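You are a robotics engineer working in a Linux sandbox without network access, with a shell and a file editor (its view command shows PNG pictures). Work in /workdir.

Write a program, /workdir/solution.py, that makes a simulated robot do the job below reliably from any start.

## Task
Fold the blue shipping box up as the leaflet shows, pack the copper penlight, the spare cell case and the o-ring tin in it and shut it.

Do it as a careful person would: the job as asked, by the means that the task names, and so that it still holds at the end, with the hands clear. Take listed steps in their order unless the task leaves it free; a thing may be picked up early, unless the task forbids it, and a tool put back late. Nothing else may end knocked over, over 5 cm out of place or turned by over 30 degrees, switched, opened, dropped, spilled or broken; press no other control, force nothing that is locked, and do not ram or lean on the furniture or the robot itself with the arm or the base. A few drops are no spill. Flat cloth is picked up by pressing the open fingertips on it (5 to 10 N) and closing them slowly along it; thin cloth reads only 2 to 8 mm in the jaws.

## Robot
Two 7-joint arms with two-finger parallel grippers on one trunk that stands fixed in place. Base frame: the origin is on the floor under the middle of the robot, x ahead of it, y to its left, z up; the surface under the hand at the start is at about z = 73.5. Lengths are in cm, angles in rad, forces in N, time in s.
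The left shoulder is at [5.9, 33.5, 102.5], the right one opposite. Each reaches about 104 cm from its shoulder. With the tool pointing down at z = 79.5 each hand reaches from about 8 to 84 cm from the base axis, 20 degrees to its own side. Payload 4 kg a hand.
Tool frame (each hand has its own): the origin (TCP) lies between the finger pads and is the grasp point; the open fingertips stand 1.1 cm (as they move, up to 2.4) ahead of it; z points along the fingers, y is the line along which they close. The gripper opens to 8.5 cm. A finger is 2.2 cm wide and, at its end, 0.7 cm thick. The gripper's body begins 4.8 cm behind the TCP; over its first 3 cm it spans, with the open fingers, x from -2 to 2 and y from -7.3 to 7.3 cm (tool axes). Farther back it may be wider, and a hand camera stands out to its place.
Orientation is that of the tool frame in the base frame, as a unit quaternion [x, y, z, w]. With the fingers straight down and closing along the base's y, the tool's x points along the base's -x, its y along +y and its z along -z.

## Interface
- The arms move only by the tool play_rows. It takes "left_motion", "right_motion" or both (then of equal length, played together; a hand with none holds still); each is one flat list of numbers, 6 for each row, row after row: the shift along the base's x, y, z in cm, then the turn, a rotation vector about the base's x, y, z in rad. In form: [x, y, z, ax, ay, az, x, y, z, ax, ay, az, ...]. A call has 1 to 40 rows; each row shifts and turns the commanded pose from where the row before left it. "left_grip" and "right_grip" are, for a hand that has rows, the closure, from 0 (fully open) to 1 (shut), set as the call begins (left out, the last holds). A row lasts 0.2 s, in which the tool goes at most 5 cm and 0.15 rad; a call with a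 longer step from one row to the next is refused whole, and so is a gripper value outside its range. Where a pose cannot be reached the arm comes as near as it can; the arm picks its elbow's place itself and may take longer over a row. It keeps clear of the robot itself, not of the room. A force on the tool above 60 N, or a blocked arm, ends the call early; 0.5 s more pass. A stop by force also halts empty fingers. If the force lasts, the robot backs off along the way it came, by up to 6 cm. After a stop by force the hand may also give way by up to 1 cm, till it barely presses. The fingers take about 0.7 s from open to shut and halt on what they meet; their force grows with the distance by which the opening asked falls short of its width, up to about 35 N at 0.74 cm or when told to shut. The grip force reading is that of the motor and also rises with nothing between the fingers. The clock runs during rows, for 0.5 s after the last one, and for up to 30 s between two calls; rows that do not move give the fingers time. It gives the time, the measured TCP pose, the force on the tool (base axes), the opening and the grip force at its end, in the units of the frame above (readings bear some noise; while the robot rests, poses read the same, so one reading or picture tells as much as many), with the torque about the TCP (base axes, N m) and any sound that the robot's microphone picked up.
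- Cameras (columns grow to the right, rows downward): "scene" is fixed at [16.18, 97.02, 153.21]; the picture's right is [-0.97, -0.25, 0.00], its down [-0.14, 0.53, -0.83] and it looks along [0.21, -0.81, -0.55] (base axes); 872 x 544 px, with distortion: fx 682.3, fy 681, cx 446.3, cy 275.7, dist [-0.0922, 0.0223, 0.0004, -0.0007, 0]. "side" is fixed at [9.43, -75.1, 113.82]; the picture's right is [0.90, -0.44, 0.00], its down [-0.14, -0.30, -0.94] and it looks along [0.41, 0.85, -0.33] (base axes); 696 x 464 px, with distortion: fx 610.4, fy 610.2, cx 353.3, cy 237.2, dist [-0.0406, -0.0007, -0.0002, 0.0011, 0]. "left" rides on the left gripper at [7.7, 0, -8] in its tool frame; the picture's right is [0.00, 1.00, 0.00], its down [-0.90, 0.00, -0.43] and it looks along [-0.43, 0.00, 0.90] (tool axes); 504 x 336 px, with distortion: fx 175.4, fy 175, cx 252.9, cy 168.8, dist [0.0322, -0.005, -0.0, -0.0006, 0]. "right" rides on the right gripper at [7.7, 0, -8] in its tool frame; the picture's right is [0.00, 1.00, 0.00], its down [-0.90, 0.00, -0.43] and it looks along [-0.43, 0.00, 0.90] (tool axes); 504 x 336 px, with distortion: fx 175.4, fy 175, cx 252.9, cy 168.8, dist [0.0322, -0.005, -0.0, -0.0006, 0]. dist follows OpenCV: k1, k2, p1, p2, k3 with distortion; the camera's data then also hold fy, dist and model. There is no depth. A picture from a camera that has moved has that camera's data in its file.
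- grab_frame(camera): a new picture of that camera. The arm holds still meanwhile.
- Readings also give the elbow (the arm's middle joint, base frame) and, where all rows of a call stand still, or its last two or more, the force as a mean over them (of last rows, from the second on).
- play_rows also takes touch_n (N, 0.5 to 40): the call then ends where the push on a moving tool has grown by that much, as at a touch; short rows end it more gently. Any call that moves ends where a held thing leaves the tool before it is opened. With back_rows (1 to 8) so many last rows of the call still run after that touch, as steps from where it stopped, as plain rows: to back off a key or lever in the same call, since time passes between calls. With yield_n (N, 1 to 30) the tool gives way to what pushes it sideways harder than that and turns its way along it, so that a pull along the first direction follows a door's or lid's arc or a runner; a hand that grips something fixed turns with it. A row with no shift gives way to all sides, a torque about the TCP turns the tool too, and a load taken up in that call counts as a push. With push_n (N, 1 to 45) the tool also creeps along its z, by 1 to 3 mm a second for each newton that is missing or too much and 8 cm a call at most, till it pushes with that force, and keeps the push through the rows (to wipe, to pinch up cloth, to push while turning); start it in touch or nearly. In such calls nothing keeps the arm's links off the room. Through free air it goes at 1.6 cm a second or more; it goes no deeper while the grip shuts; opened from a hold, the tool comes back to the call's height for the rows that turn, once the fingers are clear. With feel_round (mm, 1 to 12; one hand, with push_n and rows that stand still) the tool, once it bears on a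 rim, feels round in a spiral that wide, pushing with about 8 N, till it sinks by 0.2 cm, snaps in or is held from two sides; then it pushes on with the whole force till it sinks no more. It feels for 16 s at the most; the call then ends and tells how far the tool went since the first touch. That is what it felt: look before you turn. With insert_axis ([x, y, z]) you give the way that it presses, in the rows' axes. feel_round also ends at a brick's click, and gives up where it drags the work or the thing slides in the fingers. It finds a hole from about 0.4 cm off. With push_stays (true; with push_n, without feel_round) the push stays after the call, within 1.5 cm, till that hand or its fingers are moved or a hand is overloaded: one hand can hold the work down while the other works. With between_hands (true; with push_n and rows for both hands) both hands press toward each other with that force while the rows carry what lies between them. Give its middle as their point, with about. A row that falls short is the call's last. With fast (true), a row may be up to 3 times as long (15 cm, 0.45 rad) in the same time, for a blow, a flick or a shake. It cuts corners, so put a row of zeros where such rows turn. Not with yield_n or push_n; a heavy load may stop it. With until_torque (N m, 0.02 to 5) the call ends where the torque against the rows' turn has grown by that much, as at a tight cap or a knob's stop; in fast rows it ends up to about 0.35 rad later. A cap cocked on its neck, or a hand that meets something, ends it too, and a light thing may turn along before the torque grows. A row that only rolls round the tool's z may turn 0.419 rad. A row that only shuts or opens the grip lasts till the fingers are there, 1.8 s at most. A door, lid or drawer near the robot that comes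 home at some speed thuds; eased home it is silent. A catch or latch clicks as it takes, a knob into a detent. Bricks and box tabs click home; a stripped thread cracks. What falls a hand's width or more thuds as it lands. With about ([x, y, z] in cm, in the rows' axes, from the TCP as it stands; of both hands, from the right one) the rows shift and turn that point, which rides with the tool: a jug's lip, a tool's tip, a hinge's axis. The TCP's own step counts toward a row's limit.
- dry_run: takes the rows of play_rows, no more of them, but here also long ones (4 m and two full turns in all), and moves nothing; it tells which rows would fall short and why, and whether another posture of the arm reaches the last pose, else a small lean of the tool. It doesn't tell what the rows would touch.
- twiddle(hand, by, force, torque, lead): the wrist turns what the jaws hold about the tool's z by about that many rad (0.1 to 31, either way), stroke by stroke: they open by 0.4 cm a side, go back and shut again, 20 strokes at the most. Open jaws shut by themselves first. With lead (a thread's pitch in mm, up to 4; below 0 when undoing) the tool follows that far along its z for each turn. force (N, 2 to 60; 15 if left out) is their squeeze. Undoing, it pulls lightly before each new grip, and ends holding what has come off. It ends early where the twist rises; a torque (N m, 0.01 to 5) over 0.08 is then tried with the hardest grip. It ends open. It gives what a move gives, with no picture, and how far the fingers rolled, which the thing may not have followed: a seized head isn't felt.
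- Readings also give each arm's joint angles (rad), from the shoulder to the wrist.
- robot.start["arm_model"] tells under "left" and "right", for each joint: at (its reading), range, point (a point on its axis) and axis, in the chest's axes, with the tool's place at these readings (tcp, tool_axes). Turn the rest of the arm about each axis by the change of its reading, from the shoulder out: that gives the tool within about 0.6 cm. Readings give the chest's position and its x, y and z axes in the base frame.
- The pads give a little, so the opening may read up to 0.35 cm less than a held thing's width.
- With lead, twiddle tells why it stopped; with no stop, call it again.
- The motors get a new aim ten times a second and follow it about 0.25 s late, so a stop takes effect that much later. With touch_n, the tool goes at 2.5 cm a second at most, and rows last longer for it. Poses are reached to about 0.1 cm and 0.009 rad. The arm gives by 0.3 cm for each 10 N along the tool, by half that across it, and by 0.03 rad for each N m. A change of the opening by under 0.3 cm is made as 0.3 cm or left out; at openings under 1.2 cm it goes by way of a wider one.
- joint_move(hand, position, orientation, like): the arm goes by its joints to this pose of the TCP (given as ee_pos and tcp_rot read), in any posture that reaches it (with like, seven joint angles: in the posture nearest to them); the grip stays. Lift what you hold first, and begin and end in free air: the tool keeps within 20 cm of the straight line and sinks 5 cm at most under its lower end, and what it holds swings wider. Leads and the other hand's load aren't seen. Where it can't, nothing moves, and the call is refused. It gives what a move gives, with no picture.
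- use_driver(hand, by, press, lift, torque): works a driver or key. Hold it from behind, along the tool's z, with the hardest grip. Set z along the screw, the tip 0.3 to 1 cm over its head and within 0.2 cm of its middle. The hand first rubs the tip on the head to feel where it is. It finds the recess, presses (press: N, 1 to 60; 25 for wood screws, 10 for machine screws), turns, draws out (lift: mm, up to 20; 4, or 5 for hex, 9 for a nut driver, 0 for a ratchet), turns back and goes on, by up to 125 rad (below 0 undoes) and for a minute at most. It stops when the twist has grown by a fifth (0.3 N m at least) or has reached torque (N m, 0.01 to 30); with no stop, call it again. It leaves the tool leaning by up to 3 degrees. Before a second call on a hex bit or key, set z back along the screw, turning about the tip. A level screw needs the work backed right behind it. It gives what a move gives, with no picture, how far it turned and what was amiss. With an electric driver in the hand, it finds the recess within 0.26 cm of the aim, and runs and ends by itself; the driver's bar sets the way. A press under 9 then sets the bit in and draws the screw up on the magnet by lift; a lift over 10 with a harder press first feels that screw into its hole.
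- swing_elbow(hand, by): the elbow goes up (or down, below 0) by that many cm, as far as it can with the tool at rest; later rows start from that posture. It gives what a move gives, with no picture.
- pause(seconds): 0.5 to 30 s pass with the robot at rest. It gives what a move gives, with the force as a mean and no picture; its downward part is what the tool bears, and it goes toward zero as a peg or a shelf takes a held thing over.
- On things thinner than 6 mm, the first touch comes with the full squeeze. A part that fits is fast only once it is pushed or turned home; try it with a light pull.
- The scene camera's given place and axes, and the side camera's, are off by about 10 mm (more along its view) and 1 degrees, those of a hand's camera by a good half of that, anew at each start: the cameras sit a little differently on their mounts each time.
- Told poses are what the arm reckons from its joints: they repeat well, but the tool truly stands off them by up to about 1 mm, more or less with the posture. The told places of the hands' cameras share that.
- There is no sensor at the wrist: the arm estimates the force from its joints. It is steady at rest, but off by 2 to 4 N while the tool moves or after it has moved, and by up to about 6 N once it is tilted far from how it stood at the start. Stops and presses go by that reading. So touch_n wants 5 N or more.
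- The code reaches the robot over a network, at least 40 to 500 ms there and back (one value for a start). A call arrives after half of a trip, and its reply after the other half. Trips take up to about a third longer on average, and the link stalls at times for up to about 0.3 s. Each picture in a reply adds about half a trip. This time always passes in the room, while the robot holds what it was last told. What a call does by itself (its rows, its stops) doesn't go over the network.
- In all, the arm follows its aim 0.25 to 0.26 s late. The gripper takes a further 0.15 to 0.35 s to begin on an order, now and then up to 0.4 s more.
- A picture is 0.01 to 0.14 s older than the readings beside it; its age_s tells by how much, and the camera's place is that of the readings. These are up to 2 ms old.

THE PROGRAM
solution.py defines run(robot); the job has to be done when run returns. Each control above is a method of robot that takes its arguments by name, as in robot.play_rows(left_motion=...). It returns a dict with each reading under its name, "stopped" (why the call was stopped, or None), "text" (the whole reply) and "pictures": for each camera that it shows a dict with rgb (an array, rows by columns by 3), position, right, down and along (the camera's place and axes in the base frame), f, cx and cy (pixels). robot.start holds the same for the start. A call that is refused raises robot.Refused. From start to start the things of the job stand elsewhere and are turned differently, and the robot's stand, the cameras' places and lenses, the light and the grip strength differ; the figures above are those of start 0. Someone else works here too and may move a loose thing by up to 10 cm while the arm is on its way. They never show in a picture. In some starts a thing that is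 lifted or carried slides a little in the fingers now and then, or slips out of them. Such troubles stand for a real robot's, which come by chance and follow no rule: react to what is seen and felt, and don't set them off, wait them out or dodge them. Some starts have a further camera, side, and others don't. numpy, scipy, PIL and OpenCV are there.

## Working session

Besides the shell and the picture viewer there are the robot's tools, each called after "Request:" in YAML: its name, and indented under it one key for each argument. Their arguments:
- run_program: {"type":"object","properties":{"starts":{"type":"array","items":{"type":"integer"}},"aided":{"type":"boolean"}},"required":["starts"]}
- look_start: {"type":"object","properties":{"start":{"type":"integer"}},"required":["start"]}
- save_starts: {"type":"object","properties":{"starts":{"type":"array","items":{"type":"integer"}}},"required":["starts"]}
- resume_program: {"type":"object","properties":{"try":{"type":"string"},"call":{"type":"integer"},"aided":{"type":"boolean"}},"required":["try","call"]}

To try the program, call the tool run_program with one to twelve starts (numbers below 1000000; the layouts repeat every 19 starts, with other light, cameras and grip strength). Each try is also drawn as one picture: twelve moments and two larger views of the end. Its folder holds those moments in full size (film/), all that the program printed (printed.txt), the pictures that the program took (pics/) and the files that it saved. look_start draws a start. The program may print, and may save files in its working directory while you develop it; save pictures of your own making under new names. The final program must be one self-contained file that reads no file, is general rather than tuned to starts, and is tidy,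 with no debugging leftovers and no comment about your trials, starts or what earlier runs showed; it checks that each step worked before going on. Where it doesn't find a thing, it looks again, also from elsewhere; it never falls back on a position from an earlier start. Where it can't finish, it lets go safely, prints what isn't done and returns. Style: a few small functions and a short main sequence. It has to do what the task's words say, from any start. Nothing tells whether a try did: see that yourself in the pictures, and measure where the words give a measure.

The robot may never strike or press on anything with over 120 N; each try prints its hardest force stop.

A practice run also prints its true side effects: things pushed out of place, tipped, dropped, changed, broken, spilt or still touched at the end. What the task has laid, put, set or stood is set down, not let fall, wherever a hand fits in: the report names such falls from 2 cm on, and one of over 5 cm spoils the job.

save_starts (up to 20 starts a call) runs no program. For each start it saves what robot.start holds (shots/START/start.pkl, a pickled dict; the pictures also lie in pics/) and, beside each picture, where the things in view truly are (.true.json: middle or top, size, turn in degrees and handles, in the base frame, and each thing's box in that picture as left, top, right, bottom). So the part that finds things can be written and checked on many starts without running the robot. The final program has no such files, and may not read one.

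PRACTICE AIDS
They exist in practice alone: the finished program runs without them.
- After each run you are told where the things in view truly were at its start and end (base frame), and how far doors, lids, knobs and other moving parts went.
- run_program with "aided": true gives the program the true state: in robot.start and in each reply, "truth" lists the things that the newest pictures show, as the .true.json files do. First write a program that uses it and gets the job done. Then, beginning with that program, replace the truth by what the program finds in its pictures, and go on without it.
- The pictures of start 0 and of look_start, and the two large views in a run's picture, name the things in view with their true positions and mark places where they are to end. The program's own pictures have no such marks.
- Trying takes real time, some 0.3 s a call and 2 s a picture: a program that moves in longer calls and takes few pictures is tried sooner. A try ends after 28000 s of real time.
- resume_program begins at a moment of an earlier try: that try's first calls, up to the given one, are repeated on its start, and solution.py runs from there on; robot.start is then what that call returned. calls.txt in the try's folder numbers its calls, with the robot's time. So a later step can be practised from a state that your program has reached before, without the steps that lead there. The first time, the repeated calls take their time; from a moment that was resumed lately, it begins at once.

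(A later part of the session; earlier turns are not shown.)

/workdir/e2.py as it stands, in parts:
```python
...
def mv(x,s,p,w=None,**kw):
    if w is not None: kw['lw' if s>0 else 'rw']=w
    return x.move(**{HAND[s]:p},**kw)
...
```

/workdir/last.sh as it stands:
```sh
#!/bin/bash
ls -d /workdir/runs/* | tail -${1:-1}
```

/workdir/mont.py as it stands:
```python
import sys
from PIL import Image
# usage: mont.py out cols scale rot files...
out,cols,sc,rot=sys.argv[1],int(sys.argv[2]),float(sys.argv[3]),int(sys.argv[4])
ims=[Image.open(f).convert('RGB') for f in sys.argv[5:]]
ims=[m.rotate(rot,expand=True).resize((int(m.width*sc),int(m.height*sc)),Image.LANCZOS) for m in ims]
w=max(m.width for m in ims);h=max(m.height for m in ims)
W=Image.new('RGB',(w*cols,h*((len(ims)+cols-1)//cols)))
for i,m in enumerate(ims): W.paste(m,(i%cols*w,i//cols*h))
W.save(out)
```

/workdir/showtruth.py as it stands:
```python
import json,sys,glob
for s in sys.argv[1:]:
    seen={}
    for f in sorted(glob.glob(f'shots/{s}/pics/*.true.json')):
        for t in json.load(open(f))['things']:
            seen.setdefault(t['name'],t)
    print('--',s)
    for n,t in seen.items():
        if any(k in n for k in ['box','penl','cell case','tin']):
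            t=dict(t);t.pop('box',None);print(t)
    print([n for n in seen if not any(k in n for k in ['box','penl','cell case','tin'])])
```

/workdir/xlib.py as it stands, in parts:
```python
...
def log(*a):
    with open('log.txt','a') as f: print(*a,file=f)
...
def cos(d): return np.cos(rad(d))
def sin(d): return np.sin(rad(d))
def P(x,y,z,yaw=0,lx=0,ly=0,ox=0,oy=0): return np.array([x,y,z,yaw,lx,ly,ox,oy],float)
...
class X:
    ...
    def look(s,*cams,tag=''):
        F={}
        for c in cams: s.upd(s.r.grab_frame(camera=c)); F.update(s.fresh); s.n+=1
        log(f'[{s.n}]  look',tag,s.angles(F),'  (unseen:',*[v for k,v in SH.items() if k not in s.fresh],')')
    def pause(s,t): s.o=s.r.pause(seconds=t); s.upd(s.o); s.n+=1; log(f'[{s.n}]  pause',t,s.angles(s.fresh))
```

```bash
cd /workdir && python geo.py && python showtruth.py 7 && cat runs/017_start7/log.txt && ls runs/017_start7 runs/017_start7/pics | head -40
```

```text
0 [45.1, 3.6, 73.6] -109.0 [18.3, 12.3, 0.3] ([46.0, 21.4, 74.5], 96.0) ([56.2, -19.9, 74.4], 113.0) ([32.2, -21.8, 74.4], 18.0) [49.21, 23.0, 99.0] [48.96, -23.62, 103.1] [0.0, 0.01, 102.48]
1 [40.0, 2.0, 73.6] -66.0 [18.3, 12.3, 0.3] ([50.3, 24.7, 74.5], -78.0) ([54.3, -20.0, 74.4], -41.0) ([34.1, -19.3, 74.4], 94.0) [48.9, 23.78, 102.2] [42.94, -16.49, 107.43] [-0.0, -0.03, 102.48]
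2 [45.0, 3.7, 73.6] -72.0 [18.3, 12.3, 0.3] ([53.7, 27.1, 74.5], -29.0) ([52.5, -16.0, 74.4], -167.0) ([31.8, -19.7, 74.4], 166.0) [50.79, 19.3, 100.71] [50.72, -19.49, 102.51] [0.0, -0.01, 102.48]
3 [46.7, -9.8, 73.6] 77.0 [18.3, 12.3, 0.3] ([43.6, 12.9, 74.5], -69.0) ([52.5, -34.3, 74.4], -34.0) ([29.0, -25.6, 74.4], -114.0) [45.69, 5.15, 96.87] [55.33, -51.12, 100.72] [0.0, -0.0, 102.48]
4 [46.2, 1.9, 73.6] -94.0 [18.3, 12.3, 0.3] ([34.2, 19.3, 74.5], -62.0) ([56.2, -22.8, 74.4], -79.0) ([38.6, -18.1, 74.4], 132.0) [52.07, 15.53, 101.95] [41.68, -19.3, 107.58] [-0.01, 0.01, 102.49]
5 [42.8, -4.8, 73.6] -75.0 [18.3, 12.3, 0.3] ([61.4, 18.0, 74.5], -121.0) ([61.1, -19.6, 74.4], -129.0) ([51.7, -23.5, 74.4], 76.0) [50.81, 19.38, 97.06] [51.9, -34.52, 100.19] [0.01, 0.01, 102.49]
6 [50.8, 3.2, 73.6] -123.0 [18.3, 12.3, 0.3] ([56.7, 22.5, 74.5], 31.0) ([55.0, -21.2, 74.4], 101.0) ([69.7, -28.1, 74.4], 164.0) [51.19, 18.17, 100.01] [50.69, -19.61, 104.24] [0.01, 0.0, 102.48]
7 [44.4, -1.7, 73.6] -91.0 [18.3, 12.3, 0.3] ([54.6, 16.9, 74.5], 6.0) ([58.6, -24.8, 74.4], -50.0) ([32.0, -28.5, 74.4], -46.0) [51.99, 15.65, 103.36] [44.97, -30.49, 104.85] [-0.01, 0.0, 102.48]
8 [36.0, 1.2, 73.6] -93.0 [18.3, 12.3, 0.3] ([51.9, 26.6, 74.5], -28.0) ([53.7, -16.6, 74.4], 51.0) ([25.7, -17.3, 74.4], -113.0) [51.22, 18.26, 104.76] [43.33, -15.32, 106.61] [0.02, 0.01, 102.46]
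9 [48.8, 2.3, 73.6] -72.0 [18.3, 12.3, 0.3] ([53.4, 26.4, 74.5], -86.0) ([64.1, -13.0, 74.4], 112.0) ([50.8, -17.8, 74.4], 175.0) [47.79, 25.9, 102.08] [43.66, -14.69, 105.38] [0.02, 0.01, 102.47]
10 [54.1, -3.5, 73.6] -117.0 [18.3, 12.3, 0.3] ([71.9, 15.4, 74.5], 86.0) ([59.8, -27.7, 74.4], 5.0) ([44.6, -29.4, 74.4], 175.0) [44.22, 12.56, 105.14] [53.4, -32.91, 100.91] [-0.0, -0.01, 102.48]
11 [46.7, -9.4, 73.6] 75.0 [18.3, 12.3, 0.3] ([42.5, 16.3, 74.5], 45.0) ([29.9, -27.8, 74.4], 31.0) ([44.6, -31.7, 74.4], -63.0) [53.48, 9.5, 100.71] [46.86, -34.24, 106.18] [-0.0, -0.0, 102.48]
12 [39.1, -7.1, 73.6] -76.0 [18.3, 12.3, 0.3] ([54.5, 17.1, 74.5], 33.0) ([48.7, -28.3, 74.4], 86.0) ([36.9, -32.1, 74.4], 95.0) [53.8, 7.44, 104.92] [57.08, -49.0, 97.01] [0.02, -0.01, 102.48]
13 [45.5, -3.1, 73.6] -75.0 [18.3, 12.3, 0.3] ([55.4, 25.0, 74.5], -53.0) ([65.4, -18.7, 74.4], 68.0) ([55.7, -20.3, 74.4], 172.0) [49.71, 21.95, 102.26] [48.15, -25.16, 103.56] [0.0, 0.01, 102.48]
14 [39.2, -6.4, 73.6] -98.0 [18.3, 12.3, 0.3] ([50.5, 16.9, 74.5], -148.0) ([54.3, -27.3, 74.4], 165.0) ([44.1, -28.3, 74.4], -64.0) [44.64, 11.13, 103.49] [50.49, -42.15, 96.92] [0.0, 0.01, 102.47]
15 [48.5, 2.0, 73.6] 18.0 [18.3, 12.3, 0.3] ([65.0, 16.0, 74.5], -124.0) ([66.4, -12.3, 74.4], -20.0) ([67.8, 3.2, 74.4], 121.0) [49.41, 22.67, 97.47] [51.9, -16.2, 97.43] [0.02, 0.0, 102.47]
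16 [46.3, -13.0, 73.6] -88.0 [18.3, 12.3, 0.3] ([58.1, 13.2, 74.5], 47.0) ([56.7, -32.1, 74.4], 148.0) ([28.9, -30.0, 74.4], 0.0) [58.68, 6.21, 104.69] [59.46, -47.06, 97.38] [-0.0, 0.01, 102.47]
17 [39.6, -3.8, 73.6] -68.0 [18.3, 12.3, 0.3] ([54.3, 19.6, 74.5], 146.0) ([55.6, -20.8, 74.4], -2.0) ([44.6, -24.3, 74.4], 58.0) [51.1, 18.56, 100.36] [47.18, -26.99, 103.52] [-0.01, -0.01, 102.47]
18 [39.3, 0.1, 73.6] -63.0 [18.3, 12.3, 0.3] ([61.5, 28.0, 74.5], -140.0) ([44.8, -17.4, 74.4], -114.0) ([63.5, -16.1, 74.4], 56.0) [48.32, 24.82, 99.72] [47.88, -25.77, 102.57] [0.01, 0.03, 102.47]
blue shipping box back wall 6 [ 8.56  0.    0.    6.14  0.01  0.    0.   -1.    0.    0.    0.    0.   90.    0.  ] 0.04
blue shipping box front wall 4 [-8.59  0.01  0.   -6.17  0.02  0.   -0.    1.    0.    0.    0.    0.   90.    0.  ] 0.06
blue shipping box inner wall 3 [-13.97  -0.     0.   -11.61  -0.04   0.    -0.     1.     0.   -15.58  -0.01   0.    90.     0.  ] 0.07
blue shipping box inside 19 [ 0.18 -0.01  0.2  15.6   8.6 ] 0.05
blue shipping box left back ear 15 [ 8.55 11.52  0.    5.86 11.61  0.   -0.   -1.    0.   10.6  10.56  0.   90.    0.  ] 0.06
blue shipping box left front ear 7 [ -8.71  11.56   0.    -5.78  11.64   0.     0.     1.     0.   -10.99  10.63   0.    90.     0.  ] 0.06
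blue shipping box left lid wing 12 [16.93 10.42  0.   16.67  8.65  0.    1.   -0.    0.   18.06 11.85  0.   90.    0.  ] 0.06
blue shipping box left side 11 [ 0.03 11.57  0.    0.01  9.15  0.    1.   -0.    0.    0.    0.    0.   90.    0.  ] 0.05
blue shipping box lid 7 [16.64 -0.03  0.   10.96 -0.03  0.   -0.   -1.    0.    0.    0.    0.   90.    0.  ] 0.06
blue shipping box lid flap 4 [24.22 -0.06  0.   22.27 -0.05  0.   -0.   -1.    0.   25.47 -0.07  0.   90.    0.  ] 0.07
blue shipping box right back ear 6 [  8.53 -11.54   0.     5.82 -11.64   0.     0.    -1.     0.    10.6  -11.14   0.    90.     0.  ] 0.08
blue shipping box right front ear 6 [ -8.8  -11.52   0.    -5.87 -11.6    0.     0.     1.     0.   -11.05 -11.09   0.    90.     0.  ] 0.06
blue shipping box right lid wing 5 [ 16.88 -10.49   0.    16.63  -8.72   0.    -1.     0.     0.    18.05 -11.94   0.    90.     0.  ] 0.08
blue shipping box right side 10 [ -0.02 -11.56   0.    -0.01  -9.15   0.    -1.     0.     0.     0.     0.     0.    90.     0.  ] 0.07
blue shipping box wall top 3 [-11.3    0.     0.   -10.95   0.02   0.    -0.     1.     0.     0.     0.     0.    90.     0.  ] 0.09
blue shipping box 19 [ 36.  -13.   73.6] [54.1  3.7 73.6]
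burnt board 14 [ 50.5 -46.5  74.9] [ 65.5 -31.5  74.9]
cell block 1 [45.5 45.  74.6] [45.5 45.  74.6]
copper penlight 19 [34.2 12.9 74.5] [71.9 28.  74.5]
cover pane 5 [ 41.5 -65.   80.4] [ 46.5 -55.   80.4]
front frame 5 [ 41.5 -65.   81.1] [ 46.5 -55.   81.1]
fuse stand 10 [45.5 29.5 74.2] [55.5 39.5 74.2]
lamp thumb nut 12 [ 41.5 -60.   82.3] [ 56.5 -45.   82.3]
leaflet 4 [ 72.4 -65.   86.8] [77.4  3.9 86.8]
new board 3 [ 46.5 -65.   77.5] [ 46.5 -60.   77.5]
o-ring tin 19 [ 25.7 -32.1  74.4] [69.7  3.2 74.4]
pack cell 12 [32.6 30.8 77.1] [47.6 40.8 77.1]
reflector block 3 [ 46.5 -65.   79.2] [ 46.5 -60.   79.2]
ribbed parts rest 11 [ 45.  -46.5  74.1] [ 55.  -31.5  74.1]
spacer plate 3 [ 46.5 -65.   78. ] [ 46.5 -60.   78. ]
spacer sleeve 1 [46.  41.5 75.8] [46.  41.5 75.8]
spare cell case 19 [ 29.9 -34.3  74.4] [ 66.4 -12.3  74.4]
yellow fuse 15 [45.5 24.5 75.6] [60.5 39.5 75.6]
-- 7
{'name': 'blue shipping box', 'centre': [44.4, -1.7, 73.6], 'size': [18.3, 12.3, 0.3], 'yaw': -91.0, 'tilt': 0, 'foot_top_z': [73.5, 73.8]}
{'name': 'copper penlight', 'centre': [54.6, 16.9, 74.5], 'size': [2.3, 9.4, 2.0], 'yaw': 6.0, 'tilt': 0, 'foot_top_z': [73.5, 75.5]}
{'name': 'blue shipping box inside', 'top': [44.5, -1.7, 73.8], 'size': [15.6, 8.6], 'yaw': -91.0}
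{'name': 'spare cell case', 'centre': [58.6, -24.8, 74.4], 'size': [4.0, 7.2, 1.9], 'yaw': -50.0, 'tilt': 0, 'foot_top_z': [73.5, 75.4]}
{'name': 'o-ring tin', 'centre': [32.0, -28.5, 74.4], 'size': [4.9, 4.9, 1.8], 'yaw': -46.0, 'tilt': 0, 'foot_top_z': [73.5, 75.3]}
{'name': 'blue shipping box left back ear', 'centre': [53.1, 9.7, 73.6], 'handles': [[55.1, 8.7, 73.6]], 'moves': 'turns', 'axis': [-0.02, -1.0, 0.0], 'pivot': [50.4, 9.8, 73.6], 'now': 0.0, 'shut_open': [90.0, 0.0]}
{'name': 'blue shipping box left side', 'centre': [44.6, 9.9, 73.6], 'moves': 'turns', 'axis': [1.0, -0.02, 0.0], 'pivot': [44.5, 7.5, 73.6], 'now': 0.0, 'shut_open': [90.0, 0.0]}
{'name': 'blue shipping box left lid wing', 'centre': [61.5, 8.4, 73.6], 'handles': [[62.6, 9.8, 73.6]], 'moves': 'turns', 'axis': [1.0, -0.02, 0.0], 'pivot': [61.2, 6.7, 73.6], 'now': 0.0, 'shut_open': [90.0, 0.0]}
{'name': 'blue shipping box left front ear', 'centre': [35.9, 10.0, 73.6], 'handles': [[33.6, 9.1, 73.6]], 'moves': 'turns', 'axis': [0.02, 1.0, 0.0], 'pivot': [38.8, 10.0, 73.6], 'now': -0.0, 'shut_open': [90.0, 0.0]}
{'name': 'blue shipping box back wall', 'centre': [52.9, -1.9, 73.6], 'moves': 'turns', 'axis': [-0.02, -1.0, 0.0], 'pivot': [50.5, -1.8, 73.6], 'now': -0.0, 'shut_open': [90.0, 0.0]}
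['yellow fuse', 'fuse stand', 'ribbed parts rest', 'lamp thumb nut', 'pack cell', 'burnt board']
[2] roll l:-12.30,1.97,5.44 F 0,0,1 w4.5 | LS=72 RS=76 LFE=83 RFE=79 LBE=85 RBE=82 FW=40 TOP=19 IW=2
[3] roll l:-9.33,1.97,7.67 F -1,1,0 w4.5 | FW=59 TOP=22 IW=3
[4] roll l:-6.67,1.90,8.19 F -2,-1,2 w4.5 | RS=75 RFE=85 FW=75 TOP=25 IW=4
[5] roll l:-4.89,1.95,7.84 F -1,1,3 w4.5 | LFE=94 RFE=92 FW=88
[6] roll l:-3.78,1.91,6.49 F -3,0,5 w4.6 | LFE=115 RFE=123 FW=97 TOP=40 IW=9
[7]  look  |    (unseen: FLAP LW RW )
[8] roll l:-3.06,1.93,5.74 F -5,2,17 w4.7 | RS=73 LFE=134 RFE=143 FW=101 TOP=51 IW=10
[9] roll l:-1.66,1.77,5.27 F 5,5,34 w5.3 | LS=74 RS=74 LFE=142 RFE=142 FW=100 TOP=60
[10]  look  |    (unseen: FLAP LW RW )
  !! stopped stopped in row 5 (left hand): the held thing left the tool; the commanded pose is now the measured one
  !! stopped in row 5 (left hand) the held thing left the tool; the commanded pose is now the measured one
[11] pinch 3 l:-5.09,1.65,2.37 F -2,1,3 w4.3 | box 0.5,0.1,-0.0 0 tilt0  LS=76 RS=78 LFE=111 RFE=106 FW=75 TOP=82 IW=8
[12] pinch 2 l:-3.90,1.71,2.39 F 3,-4,11 w4.3 | LS=81 RS=83 LFE=122 RFE=115 FW=82 TOP=82
[13]  look  |    (unseen: FLAP LW RW )
[14] pinch l:-5.42,1.71,2.13 F 1,-2,10 w4.2 | LS=88 RS=88 RFE=111 FW=79 TOP=91 IW=9
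[15] pinch l:-5.46,1.72,2.12 F 0,-2,10 w4.2 | LFE=121
[16] pinch l:-5.46,1.74,2.11 F 0,-2,11 w4.2 | TOP=92
  !! stopped stopped in row 4 (left hand): the held thing left the tool; the commanded pose is now the measured one
  !! stopped in row 4 (left hand) the held thing left the tool; the commanded pose is now the measured one
[17] open l:-5.60,1.81,2.34 F 0,-1,5 w4.6 | LS=86 LFE=116 RFE=104 FW=80 TOP=90 IW=6
[19]  look  |    (unseen: FLAP LW RW )
runs/017_start7:
calls.txt
film
film.png
log.txt
pics
printed.txt
solution.py

runs/017_start7/pics:
106_left.json
106_left.png
109_left.json
109_left.png
113_left.json
113_left.png
119_left.json
119_left.png
120_right.json
120_right.png
```

View /workdir/start0/pics/000_scene.png

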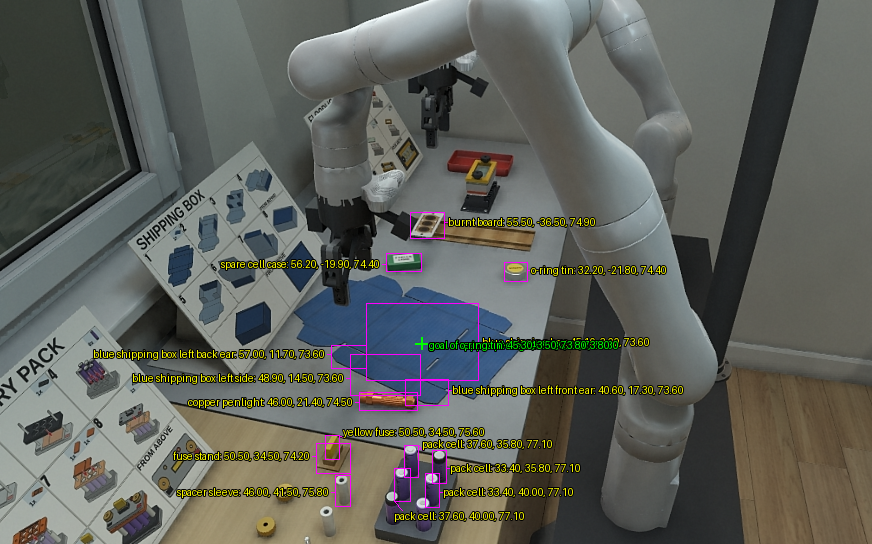

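```bash
cd /workdir && cat >> e2.py <<'EOF'
def crease(x,amax=140,T=5):
    H=lambda z:P(-7.7,0,z,-180,28,0,1.1)
    mv(x,-1,[P(0,-3,9,-270,0,-20),P(-3,-1,10,-180,20,0),P(-4,0,4,-180,28,0,1.1),H(1.8)],w=0,hold=1,sync=True); mv(x,-1,H(-1.0),v=.6,tag='hold'); x.look('right')
    L=lambda u,z,l=0:P(-u,0,z,0,-l,0,-1.1)
    mv(x,1,[P(-18,14,10,180),L(19,8),L(17.2,.6)],w=0,hold=1,sync=True); mv(x,1,[L(17.1,-.15),L(15.45,-.15)],v=.5,tag='edge'); x.look('left')
    mv(x,1,[L(10.95+4.45*cos(a),4.45*sin(a)) for a in range(10,61,10)],v=1,tag='lifted')
    A=lambda a,r=4.1:L(10.95+r*cos(a)+.15*sin(a),.2+r*sin(a)-.15*cos(a),np.interp(a,[60,120],[0,20]))
    mv(x,1,[A(a) for a in (75,90,105,120)],v=1.2,tag='over')
    mv(x,1,[A(a) for a in (130,amax)],v=1.2,tag='over')
    x.pause(T); x.look('scene','left')
    mv(x,1,[A(a) for a in (120,100,80,60)]+[L(16,4)],v=1.5,tag='rel')
def front2(x,amax=85):
    H=lambda z:P(4.3,-1,z,-270,15,-15,1.1)
    mv(x,-1,[P(-7.7,0,1.5,-180,28,0,1.1),P(-3,0,5,-180,28,0,1.1),P(0,0,9,-180,20,0),H(9),H(1.8)],w=0,hold=1,sync=True); mv(x,-1,H(-1.3),v=.6,tag='hold')
    L=lambda u,z,l=0:P(-u,0,z,0,-l,0,-1.1)
    mv(x,1,[L(14,.6)],w=0,hold=1,sync=True); mv(x,1,[L(12,.2),L(11.7,-.1),L(10.3,-.1)],v=.5,tag='edge'); x.look('left')
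    for A in ((10,20,30),(40,50,60)): mv(x,1,[L(6.15+4.1*cos(a),4.1*sin(a)) for a in A],v=1,tag='lifted')
    A=lambda a,r=3.6:L(6.15+r*cos(a)+.15*sin(a),.2+r*sin(a)-.15*cos(a))
    mv(x,1,A(75),v=1,tag='up'); mv(x,1,A(amax),v=1,tag='up'); x.look('left','right')
EOF
cat > m.py <<'EOF'
def run(robot):
    x=X(robot,(44.9,-1.9,1))
    crease(x)
    front2(x)
EOF
cat xlib.py e2.py m.py > solution.py
```

```text
(no output)
```

Request:
resume_program:
  try: "012_start7"
  call: 60
  aided: true

```text
start 7: the program ran to its end; ended at 177 s after 24 calls; force stops 0; side effects: box is still touched; box front is still touched; box roll is still touched; picture: runs/018_start7/film.png
truly, at the start (base frame, cm): blue shipping box middle [44.4, -1.7, 73.6], turned -91.0 degrees; copper penlight middle [54.6, 16.9, 74.5], turned 6.0 degrees; blue shipping box inside top [44.5, -1.7, 73.8], turned -91.0 degrees; spare cell case middle [58.6, -24.8, 74.4], turned -50.0 degrees; o-ring tin middle [32.0, -28.5, 74.4], turned -46.0 degrees; blue shipping box left back ear middle [53.1, 9.7, 73.6], turned to 0.0 degrees (shut 90.0, open 0.0); yellow fuse middle [50.5, 29.5, 75.6], turned -90.0 degrees; blue shipping box left side middle [44.6, 9.9, 73.6], turned to 0.0 degrees (shut 90.0, open 0.0); blue shipping box left lid wing middle [61.5, 8.4, 73.6], turned to 0.0 degrees (shut 90.0, open 0.0); fuse stand middle [50.5, 29.5, 74.2], turned -90.0 degrees; ribbed parts rest middle [45.0, -41.5, 74.1], turned -90.0 degrees; lamp thumb nut middle [46.5, -55.0, 82.3], turned -90.0 degrees; pack cell middle [37.6, 30.8, 77.1], turned -90.0 degrees; burnt board middle [55.5, -41.5, 74.9], turned -90.0 degrees; blue shipping box left front ear middle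 [35.9, 10.0, 73.6], turned to -0.0 degrees (shut 90.0, open 0.0); blue shipping box back wall middle [52.9, -1.9, 73.6], turned to -0.0 degrees (shut 90.0, open 0.0)
truly, at the end (base frame, cm): blue shipping box middle [45.6, -1.6, 73.6], turned -89.0 degrees; copper penlight middle [55.3, 17.5, 74.5], turned -15.0 degrees; blue shipping box inside top [45.8, -1.6, 73.8], turned -89.0 degrees; spare cell case middle [58.6, -24.8, 74.4], turned -50.0 degrees; o-ring tin middle [32.0, -28.5, 74.4], turned -46.0 degrees; blue shipping box wall top middle [38.4, -1.7, 78.7], turned to 14.4 degrees (shut 90.0, open 0.0); blue shipping box inner wall middle [40.5, -1.7, 80.1], turned to 60.6 degrees (shut 90.0, open 0.0); blue shipping box front wall middle [38.9, -1.7, 76.0], turned to 76.6 degrees (shut 90.0, open 0.0); blue shipping box back wall middle [54.2, -1.4, 73.6], turned to 0.2 degrees (shut 90.0, open 0.0); blue shipping box right back ear middle [52.0, -8.6, 76.6], turned to 82.3 degrees (shut 90.0, open 0.0); blue shipping box right front ear middle [39.7, -8.7, 76.7], turned to 85.4 degrees (shut 90.0, open 0.0); blue shipping box left back ear middle [51.6, 5.8, 76.7], turned to 84.3 degrees (shut 90.0, open 0.0); blue shipping box left front ear middle [39.4, 5.3, 76.8], turned to 85.1 degrees (shut 90.0, open 0.0); blue shipping box right side middle [45.8, -11.3, 76.0], turned to 75.3 degrees (shut 90.0, open 0.0); blue shipping box left side middle [45.4, 8.2, 76.0], turned to 74.0 degrees (shut 90.0, open 0.0); blue shipping box lid middle [62.3, -1.2, 73.7], turned to -0.2 degrees (shut 90.0, open 0.0)
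truly, parts that move: blue shipping box left back ear turns from 90 (shut) to 0 (open) degrees: 0 at the start, 0 to 84.9 on the way, 84.3 at the end; blue shipping box left side turns from 90 (shut) to 0 (open) degrees: 0 at the start, 0 to 74.7 on the way, 74 at the end; blue shipping box left lid wing turns from 90 (shut) to 0 (open) degrees: 0 at the start, 0 to 0.1 on the way, 0.1 at the end; blue shipping box left front ear turns from 90 (shut) to 0 (open) degrees: -0 at the start, -0 to 85.1 on the way, 85.1 at the end; blue shipping box back wall turns from 90 (shut) to 0 (open) degrees: -0 at the start, -0.4 to 0.2 on the way, 0.2 at the end; blue shipping box right side turns from 90 (shut) to 0 (open) degrees: 77.6 at the start, 75.3 to 77.6 on the way, 75.3 at the end; blue shipping box right front ear turns from 90 (shut) to 0 (open) degrees: 78.9 at the start, 78.8 to 85.4 on the way, 85.4 at the end; blue shipping box right back ear turns from 90 (shut) to 0 (open) degrees: 82.4 at the start, 82.3 to 82.4 on the way, 82.3 at the end
```

```bash
cd /workdir && d=$(./last.sh) && cat $d/log.txt && ls $d/pics
```

```text
[2] hold r:-7.84,0.01,0.19 F -5,-6,28 w0.0 | LS=75 RS=78 LFE=83 RFE=79 LBE=84
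[3]  look  |    (unseen: RBE FLAP RW )
[5] edge l:-16.25,0.02,-0.05 F -12,1,7 w0.0 | box 0.1,0.2,0.1 0 tilt0  RBE=82
[6]  look  |    (unseen: FLAP LW RW )
[7] lifted l:-13.74,0.01,4.16 F -10,0,9 w0.0 | box 0.2,0.2,0.1 0 tilt0  TOP=29 IW=33
[8] over l:-9.06,-0.08,3.88 F -3,-1,1 w0.0 | IW=96
[9] over l:-8.48,-0.08,3.53 F -11,4,12 w0.0 | IW=105
[10]  pause 5 | 
[12]  look  |    (unseen: FLAP LW RW )
[13] rel l:-15.94,-0.05,4.09 F 1,-1,0 w0.0 | TOP=14 IW=60
[15] hold r:4.41,-0.95,0.20 F -7,-6,27 w0.0 | box 0.2,0.2,-0.0 0 tilt0 
[17] edge l:-11.13,0.08,-0.04 F -14,-0,4 w0.0 | box 0.7,0.3,-0.0 0 tilt0  TOP=18 IW=78
[18]  look  |    (unseen: FLAP LW RW )
[19] lifted l:-10.57,0.07,2.02 F -14,1,1 w0.0 | FW=22 IW=68
[20] lifted l:-8.81,0.03,3.92 F -7,-1,2 w0.0 | FW=52 IW=61
[21] up l:-7.39,0.04,3.78 F -4,-1,2 w0.0 | RS=76 RFE=83 FW=69 TOP=16
[22] up l:-6.76,0.01,3.87 F -4,-1,2 w0.0 | LFE=85 RFE=85 FW=76 TOP=14
[24]  look  |    (unseen: FLAP LW RW )
082_scene.json
082_scene.png
086_right.json
086_right.png
090_left.json
090_left.png
096_scene.json
096_scene.png
097_left.json
097_left.png
104_left.json
104_left.png
109_left.json
109_left.png
110_right.json
110_right.png
```

```bash
cd /workdir && d=$(./last.sh) && python mont.py /tmp/m.png 2 1.2 0 $d/pics/097_left.png $d/pics/104_left.png $d/pics/109_left.png $d/pics/110_right.png
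```

```text
(no output)
```

View /tmp/m.png

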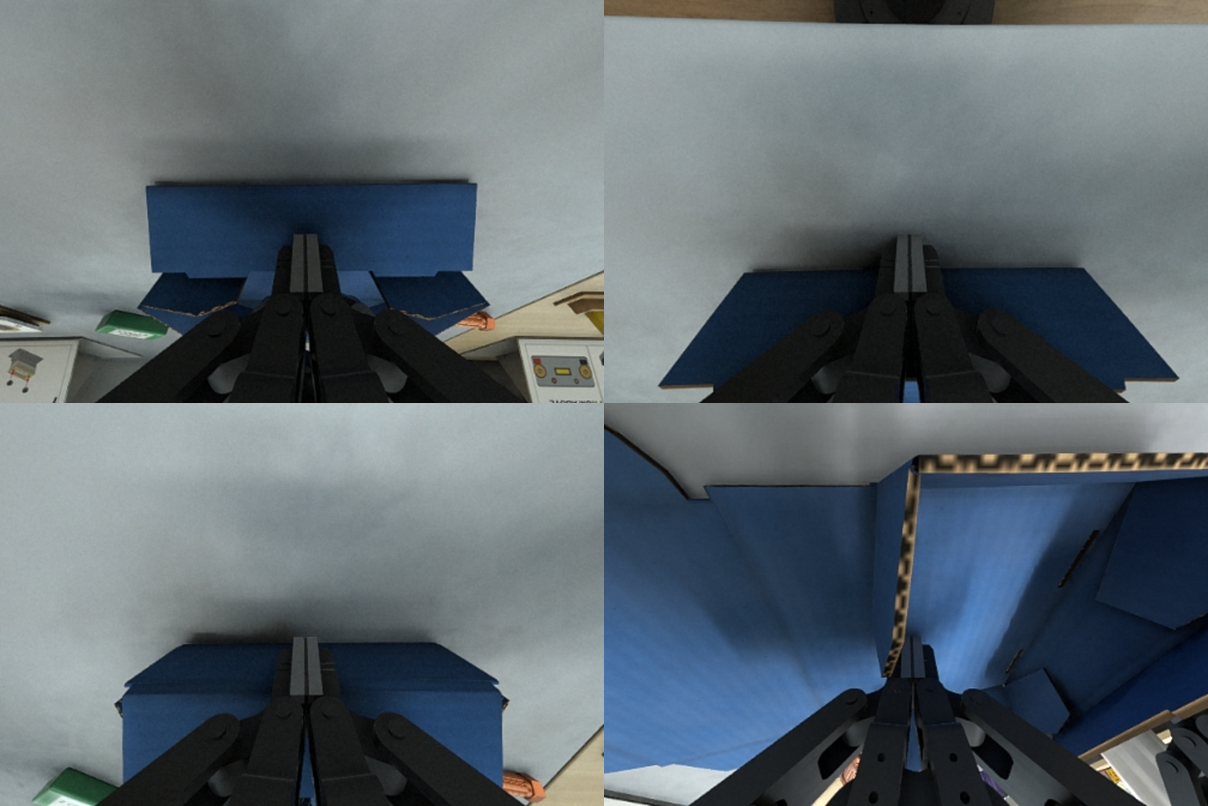

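```bash
cd /workdir && cat >> e2.py <<'EOF'
def roll2(x):
    F=lambda u,z,w,lx=0,o=.3:P(u,1,z,270,lx,10,0,w/2+o)
    mv(x,1,[P(-12,0,4,0,0,0,-1.1),P(-14,4,12,0),P(-14,4,12,270),F(-9,8,4.5,-30)],w=4.5,hold=1,sync=True,tag='above')
    for u,z,lx in ((-6.6,7.2,-30),(-4.3,6.4,-30),(-3.3,5.3,-30),(-3.0,4.3,-30),(-3.1,3.2,-25)):
        mv(x,1,F(u,z,4.5,lx),v=.8,tag='roll')
        if z in (5.3,3.2): x.look('left')
    for w,u,z,lx in ((3,-3.5,2.4,-15),(2,-4.4,1.6,-5)):
        mv(x,1,F(u,z,w,lx,0),w=w,v=.5,hold=1,tag=f'pinch {w}')
    x.look('left')
    G=P(-5.8,1,1.4,270,0,10)
    mv(x,1,G,w=1.2,v=.5,hold=3,tag=f'pinch')
    mv(x,1,G,w=0,v=.5,hold=3,tag=f'pinch')
    mv(x,1,P(-5.8,1,1.8,270,0,10),w=4,hold=3,tag='open')
    x.look('left','right')
EOF
cat > m.py <<'EOF'
def run(robot):
    x=X(robot,(45.6,-1.6,1))
    roll2(x)
EOF
cat xlib.py e2.py m.py > solution.py
```

```text
(no output)
```

Request:
resume_program:
  try: "018_start7"
  call: 82
  aided: true

```text
start 7: the program ran to its end; ended at 203 s after 17 calls; force stops 0; side effects: box is still touched; box inner is still touched; picture: runs/019_start7/film.png
truly, at the start (base frame, cm): blue shipping box middle [44.4, -1.7, 73.6], turned -91.0 degrees; copper penlight middle [54.6, 16.9, 74.5], turned 6.0 degrees; blue shipping box inside top [44.5, -1.7, 73.8], turned -91.0 degrees; spare cell case middle [58.6, -24.8, 74.4], turned -50.0 degrees; o-ring tin middle [32.0, -28.5, 74.4], turned -46.0 degrees; blue shipping box left back ear middle [53.1, 9.7, 73.6], turned to 0.0 degrees (shut 90.0, open 0.0); yellow fuse middle [50.5, 29.5, 75.6], turned -90.0 degrees; blue shipping box left side middle [44.6, 9.9, 73.6], turned to 0.0 degrees (shut 90.0, open 0.0); blue shipping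 box left lid wing middle [61.5, 8.4, 73.6], turned to 0.0 degrees (shut 90.0, open 0.0); fuse stand middle [50.5, 29.5, 74.2], turned -90.0 degrees; ribbed parts rest middle [45.0, -41.5, 74.1], turned -90.0 degrees; lamp thumb nut middle [46.5, -55.0, 82.3], turned -90.0 degrees; pack cell middle [37.6, 30.8, 77.1], turned -90.0 degrees; burnt board middle [55.5, -41.5, 74.9], turned -90.0 degrees; blue shipping box left front ear middle [35.9, 10.0, 73.6], turned to -0.0 degrees (shut 90.0, open 0.0); blue shipping box back wall middle [52.9, -1.9, 73.6], turned to -0.0 degrees (shut 90.0, open 0.0)
truly, at the end (base frame, cm): blue shipping box middle [45.6, -1.6, 73.6], turned -89.0 degrees; copper penlight middle [55.3, 17.5, 74.5], turned -15.0 degrees; blue shipping box inside top [45.8, -1.6, 73.8], turned -89.0 degrees; spare cell case middle [58.6, -24.8, 74.4], turned -50.0 degrees; o-ring tin middle [32.0, -28.5, 74.4], turned -46.0 degrees; blue shipping box inner wall middle [41.7, -1.7, 78.5], turned to 84.4 degrees (shut 90.0, open 0.0); blue shipping box wall top middle [39.3, -1.7, 78.8], turned to 22.1 degrees (shut 90.0, open 0.0); blue shipping box back wall middle [54.2, -1.4, 73.6], turned to 0.2 degrees (shut 90.0, open 0.0); blue shipping box front wall middle [39.3, -1.7, 76.1], turned to 87.1 degrees (shut 90.0, open 0.0); blue shipping box right back ear middle [51.9, -8.3, 76.4], turned to 82.3 degrees (shut 90.0, open 0.0); blue shipping box left back ear middle [51.5, 4.9, 75.9], turned to 84.3 degrees (shut 90.0, open 0.0); blue shipping box left front ear middle [41.7, 5.4, 76.0], turned to 136.3 degrees (shut 90.0, open 0.0); blue shipping box right front ear middle [39.9, -8.3, 76.5], turned to 89.0 degrees (shut 90.0, open 0.0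); blue shipping box left side middle [45.4, 7.5, 76.1], turned to 92.2 degrees (shut 90.0, open 0.0); blue shipping box right side middle [45.8, -11.1, 76.0], turned to 81.5 degrees (shut 90.0, open 0.0); blue shipping box lid middle [62.2, -1.2, 73.7], turned to -0.2 degrees (shut 90.0, open 0.0)
truly, parts that move: blue shipping box left back ear turns from 90 (shut) to 0 (open) degrees: 0 at the start, 0 to 84.9 on the way, 84.3 at the end; blue shipping box left side turns from 90 (shut) to 0 (open) degrees: 0 at the start, 0 to 92.3 on the way, 92.2 at the end; blue shipping box left lid wing turns from 90 (shut) to 0 (open) degrees: 0 at the start, 0 to 0.1 on the way, 0.1 at the end; blue shipping box left front ear turns from 90 (shut) to 0 (open) degrees: -0 at the start, -0 to 138.9 on the way, 136.3 at the end; blue shipping box back wall turns from 90 (shut) to 0 (open) degrees: -0 at the start, -0.4 to 0.2 on the way, 0.2 at the end; blue shipping box right side turns from 90 (shut) to 0 (open) degrees: 77.6 at the start, 75.3 to 90.7 on the way, 81.5 at the end; blue shipping box right front ear turns from 90 (shut) to 0 (open) degrees: 78.9 at the start, 78.8 to 131.9 on the way, 89 at the end; blue shipping box right back ear turns from 90 (shut) to 0 (open) degrees: 82.4 at the start, 82.3 to 82.4 on the way, 82.3 at the end
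```

```bash
cd /workdir && d=$(./last.sh) && cat $d/log.txt && ls $d/pics
```

```text
[2] above l:-8.80,1.05,8.01 F 1,1,2 w4.5 | LS=74 RS=75 LFE=83 RFE=79 LBE=84 RBE=82 FW=36 TOP=14 IW=60
[3] roll l:-6.62,0.97,7.10 F 1,-0,2 w4.5 | 
[4] roll l:-5.08,0.96,6.77 F -13,4,16 w4.7 | RFE=82 FW=38 TOP=23 IW=91
[5] roll l:-3.29,0.70,5.95 F -0,-1,12 w5.2 | LS=79 RS=80 LFE=119 RFE=114 FW=74 IW=82
[6]  look  |    (unseen: FLAP LW RW )
[7] roll l:-2.58,0.70,5.56 F 5,1,20 w5.2 | LS=86 RS=86 LFE=131 RFE=125 FW=81
[8] roll l:-2.29,0.71,5.19 F 8,4,32 w5.4 | LS=92 RS=91 LFE=139 RFE=132 FW=85 IW=84
[9]  look  |    (unseen: FLAP LW RW )
[10] pinch 3 l:-3.13,0.62,4.77 F -3,5,37 w5.2 | RS=82 RFE=89
[11] pinch 2 l:-3.48,0.60,4.72 F -1,6,48 w5.1 | FW=87
[12]  look  |    (unseen: FLAP LW RW )
[13] pinch l:-4.28,0.58,4.69 F 5,5,48 w5.2 | 
[14] pinch l:-4.28,0.57,4.69 F 5,5,48 w5.2 | LFE=137
[15] open l:-4.32,0.58,4.70 F 5,4,45 w5.1 | IW=84
[17]  look  | LFE=136   (unseen: FLAP LW RW )
116_left.json
116_left.png
119_left.json
119_left.png
123_left.json
123_left.png
127_left.json
127_left.png
128_right.json
128_right.png
```

```bash
cd /workdir && cat >> e2.py <<'EOF'
def roll3(x,L=-42):
    O=lambda u,z,w,lx=L:P(u,1,z,270,lx,10,0,-w/2)
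    mv(x,1,[P(-12,0,4,0,0,0,-1.1),P(-14,4,12,0),P(-14,4,12,270),O(-14,3,1.5),O(-12.0,2,1.5)],w=1.5,hold=1,sync=True,tag='above')
    for A in ((36,50,60),(70,80),(86,)):
        mv(x,1,[O(-6.15-5*cos(a)-np.interp(a,[36,80],[1.0,0]),.15+5*sin(a)-1.1,1.5) for a in A],v=.8,tag=f'raise {A}')
    x.look('left')
    for w in (3,4.4):
        mv(x,1,O(-6.9,3.8,w),w=w,v=.3,hold=2,tag=f'open {w}')
    mv(x,1,O(-6.5,3.8,w),v=.3,tag='in'); x.look('left')
    for z,lx in ((2.8,-40),(2.0,-37),(1.5,-30),(1.5,-20)):
        mv(x,1,O(-6.4,z,w,lx),v=.5,tag='roll')
        if lx in (-37,-20): x.look('left')
    for w,z,lx in ((3.2,1.3,-12),(2,1.3,-5)):
        mv(x,1,O(-6.4,z,w,lx),w=w,v=.5,hold=2,tag=f'pinch {w}')
    x.look('left')
    G=P(-5.8,1,1.4,270,0,10)
    mv(x,1,G,w=1.2,v=.5,hold=3,tag=f'pinch')
    mv(x,1,G,w=0,v=.5,hold=3,tag=f'pinch')
    mv(x,1,P(-5.8,1,1.8,270,0,10),w=4,hold=3,tag='open')
    x.look('left','right')
EOF
cat > m.py <<'EOF'
def run(robot):
    x=X(robot,(45.6,-1.6,1))
    roll3(x)
EOF
cat xlib.py e2.py m.py > solution.py
```

```text
(no output)
```

Request:
resume_program:
  try: "018_start7"
  call: 82
  aided: true

```text
start 7: the program ran to its end; ended at 211 s after 24 calls; force stops 0; side effects: box is still touched; box inner is still touched; picture: runs/020_start7/film.png
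truly, at the start (base frame, cm): blue shipping box middle [44.4, -1.7, 73.6], turned -91.0 degrees; copper penlight middle [54.6, 16.9, 74.5], turned 6.0 degrees; blue shipping box inside top [44.5, -1.7, 73.8], turned -91.0 degrees; spare cell case middle [58.6, -24.8, 74.4], turned -50.0 degrees; o-ring tin middle [32.0, -28.5, 74.4], turned -46.0 degrees; blue shipping box left back ear middle [53.1, 9.7, 73.6], turned to 0.0 degrees (shut 90.0, open 0.0); yellow fuse middle [50.5, 29.5, 75.6], turned -90.0 degrees; blue shipping box left side middle [44.6, 9.9, 73.6], turned to 0.0 degrees (shut 90.0, open 0.0); blue shipping box left lid wing middle [61.5, 8.4, 73.6], turned to 0.0 degrees (shut 90.0, open 0.0); fuse stand middle [50.5, 29.5, 74.2], turned -90.0 degrees; ribbed parts rest middle [45.0, -41.5, 74.1], turned -90.0 degrees; lamp thumb nut middle [46.5, -55.0, 82.3], turned -90.0 degrees; pack cell middle [37.6, 30.8, 77.1], turned -90.0 degrees; burnt board middle [55.5, -41.5, 74.9], turned -90.0 degrees; blue shipping box left front ear middle [35.9, 10.0, 73.6], turned to -0.0 degrees (shut 90.0, open 0.0); blue shipping box back wall middle [52.9, -1.9, 73.6], turned to -0.0 degrees (shut 90.0, open 0.0)
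truly, at the end (base frame, cm): blue shipping box middle [45.7, -1.7, 73.6], turned -88.0 degrees; copper penlight middle [55.3, 17.5, 74.5], turned -15.0 degrees; blue shipping box inside top [45.8, -1.7, 73.8], turned -88.0 degrees; spare cell case middle [58.6, -24.8, 74.4], turned -50.0 degrees; o-ring tin middle [32.0, -28.5, 74.4], turned -46.0 degrees; blue shipping box inner wall middle [41.0, -1.8, 76.9], turned to 108.5 degrees (shut 90.0, open 0.0); blue shipping box wall top middle [39.6, -1.8, 78.7], turned to 41.8 degrees (shut 90.0, open 0.0); blue shipping box front wall middle [39.4, -1.9, 76.1], turned to 88.4 degrees (shut 90.0, open 0.0); blue shipping box back wall middle [54.2, -1.4, 73.6], turned to 0.0 degrees (shut 90.0, open 0.0); blue shipping box left front ear middle [39.6, 4.5, 76.2], turned to 89.4 degrees (shut 90.0, open 0.0); blue shipping box right back ear middle [52.1, -8.1, 76.2], turned to 81.9 degrees (shut 90.0, open 0.0); blue shipping box left back ear middle [51.6, 5.1, 76.2], turned to 84.0 degrees (shut 90.0, open 0.0); blue shipping box left side middle [45.4, 7.6, 76.1], turned to 87.1 degrees (shut 90.0, open 0.0); blue shipping box right side middle [45.9, -10.9, 76.1], turned to 87.1 degrees (shut 90.0, open 0.0); blue shipping box lid middle [62.3, -1.2, 73.7], turned to 0.0 degrees (shut 90.0, open 0.0); blue shipping box right lid wing middle [62.9, -11.6, 73.7], turned to 0.1 degrees (shut 90.0, open 0.0)
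truly, parts that move: blue shipping box left back ear turns from 90 (shut) to 0 (open) degrees: 0 at the start, 0 to 84.3 on the way, 84 at the end; blue shipping box left side turns from 90 (shut) to 0 (open) degrees: 0 at the start, 0 to 87.6 on the way, 87.1 at the end; blue shipping box left lid wing turns from 90 (shut) to 0 (open) degrees: 0 at the start, 0 to 0 on the way, 0 at the end; blue shipping box left front ear turns from 90 (shut) to 0 (open) degrees: -0 at the start, -0 to 98.6 on the way, 89.4 at the end; blue shipping box back wall turns from 90 (shut) to 0 (open) degrees: -0 at the start, -0.2 to 2.9 on the way, 0 at the end; blue shipping box wall top turns from 90 (shut) to 0 (open) degrees: 14.4 at the start, 13.1 to 57.2 on the way, 41.8 at the end; blue shipping box inner wall turns from 90 (shut) to 0 (open) degrees: 60.6 at the start, 56.9 to 123.9 on the way, 108.5 at the end; blue shipping box front wall turns from 90 (shut) to 0 (open) degrees: 76.3 at the start, 35.5 to 90.6 on the way, 88.4 at the end
```

```bash
cd /workdir && d=$(./last.sh) && cat $d/log.txt && ls $d/pics/*.png && python mont.py /tmp/m.png 3 0.9 180 $(ls $d/pics/*left.png | tail -6)
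```

```text
  !! left hand out of reach, approached as far as the arm can row 5 (row 5: the arm would meet the robot's body; short by 1.5 cm and 0.122 rad)
[2] above l:-13.31,1.56,4.73 F 2,2,1 w1.5 | LS=74 RS=75 LFE=83 RFE=79 LBE=84 RBE=82 FW=36 TOP=14 IW=60
[3] raise (36, 50, 60) l:-9.67,1.02,3.75 F -9,3,11 w1.9 | FW=47 TOP=18 IW=74
  !! stopped stopped in row 4 (left hand): the held thing left the tool; the commanded pose is now the measured one
  !! stopped in row 4 (left hand) the held thing left the tool; the commanded pose is now the measured one
[4] raise (70, 80) l:-6.70,1.04,4.67 F 0,1,0 w1.6 | box 1.1,-0.0,0.1 0 tilt0  RS=74 LFE=85 RFE=84 FW=74 TOP=14 IW=61
[5] raise (86,) l:-6.47,0.96,4.13 F -1,2,3 w1.6 | box 1.1,-0.0,-0.0 0 tilt0  LFE=91 RFE=90 FW=84 IW=59
[6]  look  |    (unseen: FLAP LW RW )
[7] open 3 l:-6.87,0.86,3.82 F -0,-0,0 w3.1 | box 1.1,-0.0,0.4 0 tilt3  LFE=96 RFE=94 FW=88 TOP=13 IW=57 BW=3
[8] open 4.4 l:-6.79,0.94,3.86 F 1,0,2 w4.6 | box 1.1,-0.0,-0.0 0 tilt0  RS=75 LFE=89 RFE=86 FW=79 TOP=15 IW=61 BW=0
[9] in l:-6.46,0.97,3.84 F 1,1,2 w4.5 | LFE=85 RFE=85 FW=76 TOP=16 IW=68
[10]  look  |    (unseen: FLAP LW RW )
[11] roll l:-5.90,0.89,3.48 F 4,2,13 w4.6 | LFE=91 RFE=89 FW=79 TOP=15 IW=73
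[12] roll l:-5.53,0.88,3.13 F 7,3,22 w4.8 | LS=76 RS=76 LFE=98 RFE=96 FW=84 TOP=13 IW=77
[13]  look  |    (unseen: FLAP LW RW )
[14] roll l:-6.25,0.92,1.75 F -0,-0,4 w4.5 | LS=87 RS=87 LFE=89 RFE=89 FW=83 TOP=24 IW=101
[15] roll l:-6.21,0.96,1.59 F 1,-0,3 w4.5 | LS=85 RS=85 FW=88 IW=108
[16]  look  |    (unseen: FLAP LW RW )
[17] pinch 3.2 l:-6.01,0.94,1.55 F 4,-0,6 w3.2 | box 0.9,-0.1,-0.0 0 tilt0  FW=90 TOP=29 IW=119
[18] pinch 2 l:-5.98,0.91,1.60 F 3,-1,5 w2.2 | box 0.4,-0.1,-0.0 1 tilt0  LS=87 RS=87 LFE=90 RFE=90 TOP=34 IW=124
[19]  look  |    (unseen: FLAP LW RW )
  !! stopped stopped in row 3 (left hand): the held thing left the tool; the commanded pose is now the measured one
  !! stopped in row 3 (left hand) the held thing left the tool; the commanded pose is now the measured one
[20] pinch l:-5.52,0.94,1.65 F 1,-2,2 w1.7 | box 0.1,-0.0,-0.0 2 tilt0  FW=90 TOP=42
[21] pinch l:-5.75,0.99,1.52 F -1,-2,4 w0.9 | box 0.2,-0.1,0.1 1 tilt0  TOP=57 IW=122
[22] open l:-5.61,1.07,1.84 F 1,-1,2 w4.0 | box 0.1,-0.1,-0.0 1 tilt0  FW=88 TOP=42 IW=108
[24]  look  |    (unseen: FLAP LW RW )
/workdir/runs/020_start7/pics/117_left.png
/workdir/runs/020_start7/pics/122_left.png
/workdir/runs/020_start7/pics/125_left.png
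/workdir/runs/020_start7/pics/128_left.png
/workdir/runs/020_start7/pics/131_left.png
/workdir/runs/020_start7/pics/136_left.png
/workdir/runs/020_start7/pics/137_right.png
```

View /tmp/m.png

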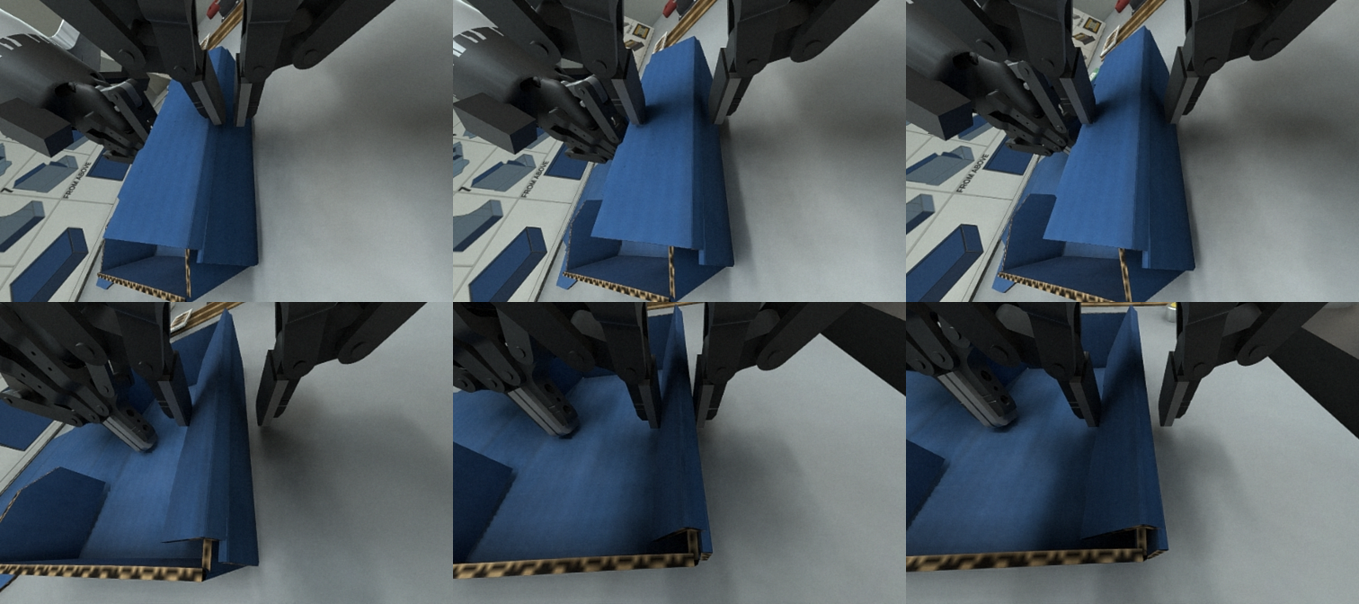

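```bash
cd /workdir && cat > m.py <<'EOF'
def run(robot):
    x=X(robot,(45.75,-1.7,2))
    G=lambda z,l=0:P(-5.8,1,z,270,0,l)
    mv(x,1,G(2.2),w=1.8,hold=3,tag='open')
    mv(x,1,G(2.2),w=0.4,hold=4,tag='pinch')
    for z in (1.7,1.2,.7,.3):
        o=mv(x,1,G(z),v=.25,hold=1,tag='down')
    log(o['text'])
    x.look('left')
    mv(x,1,G(1.8),w=5,hold=3,tag='open')
    x.look('left','right')
EOF
cat xlib.py e2.py m.py > solution.py
```

```text
(no output)
```

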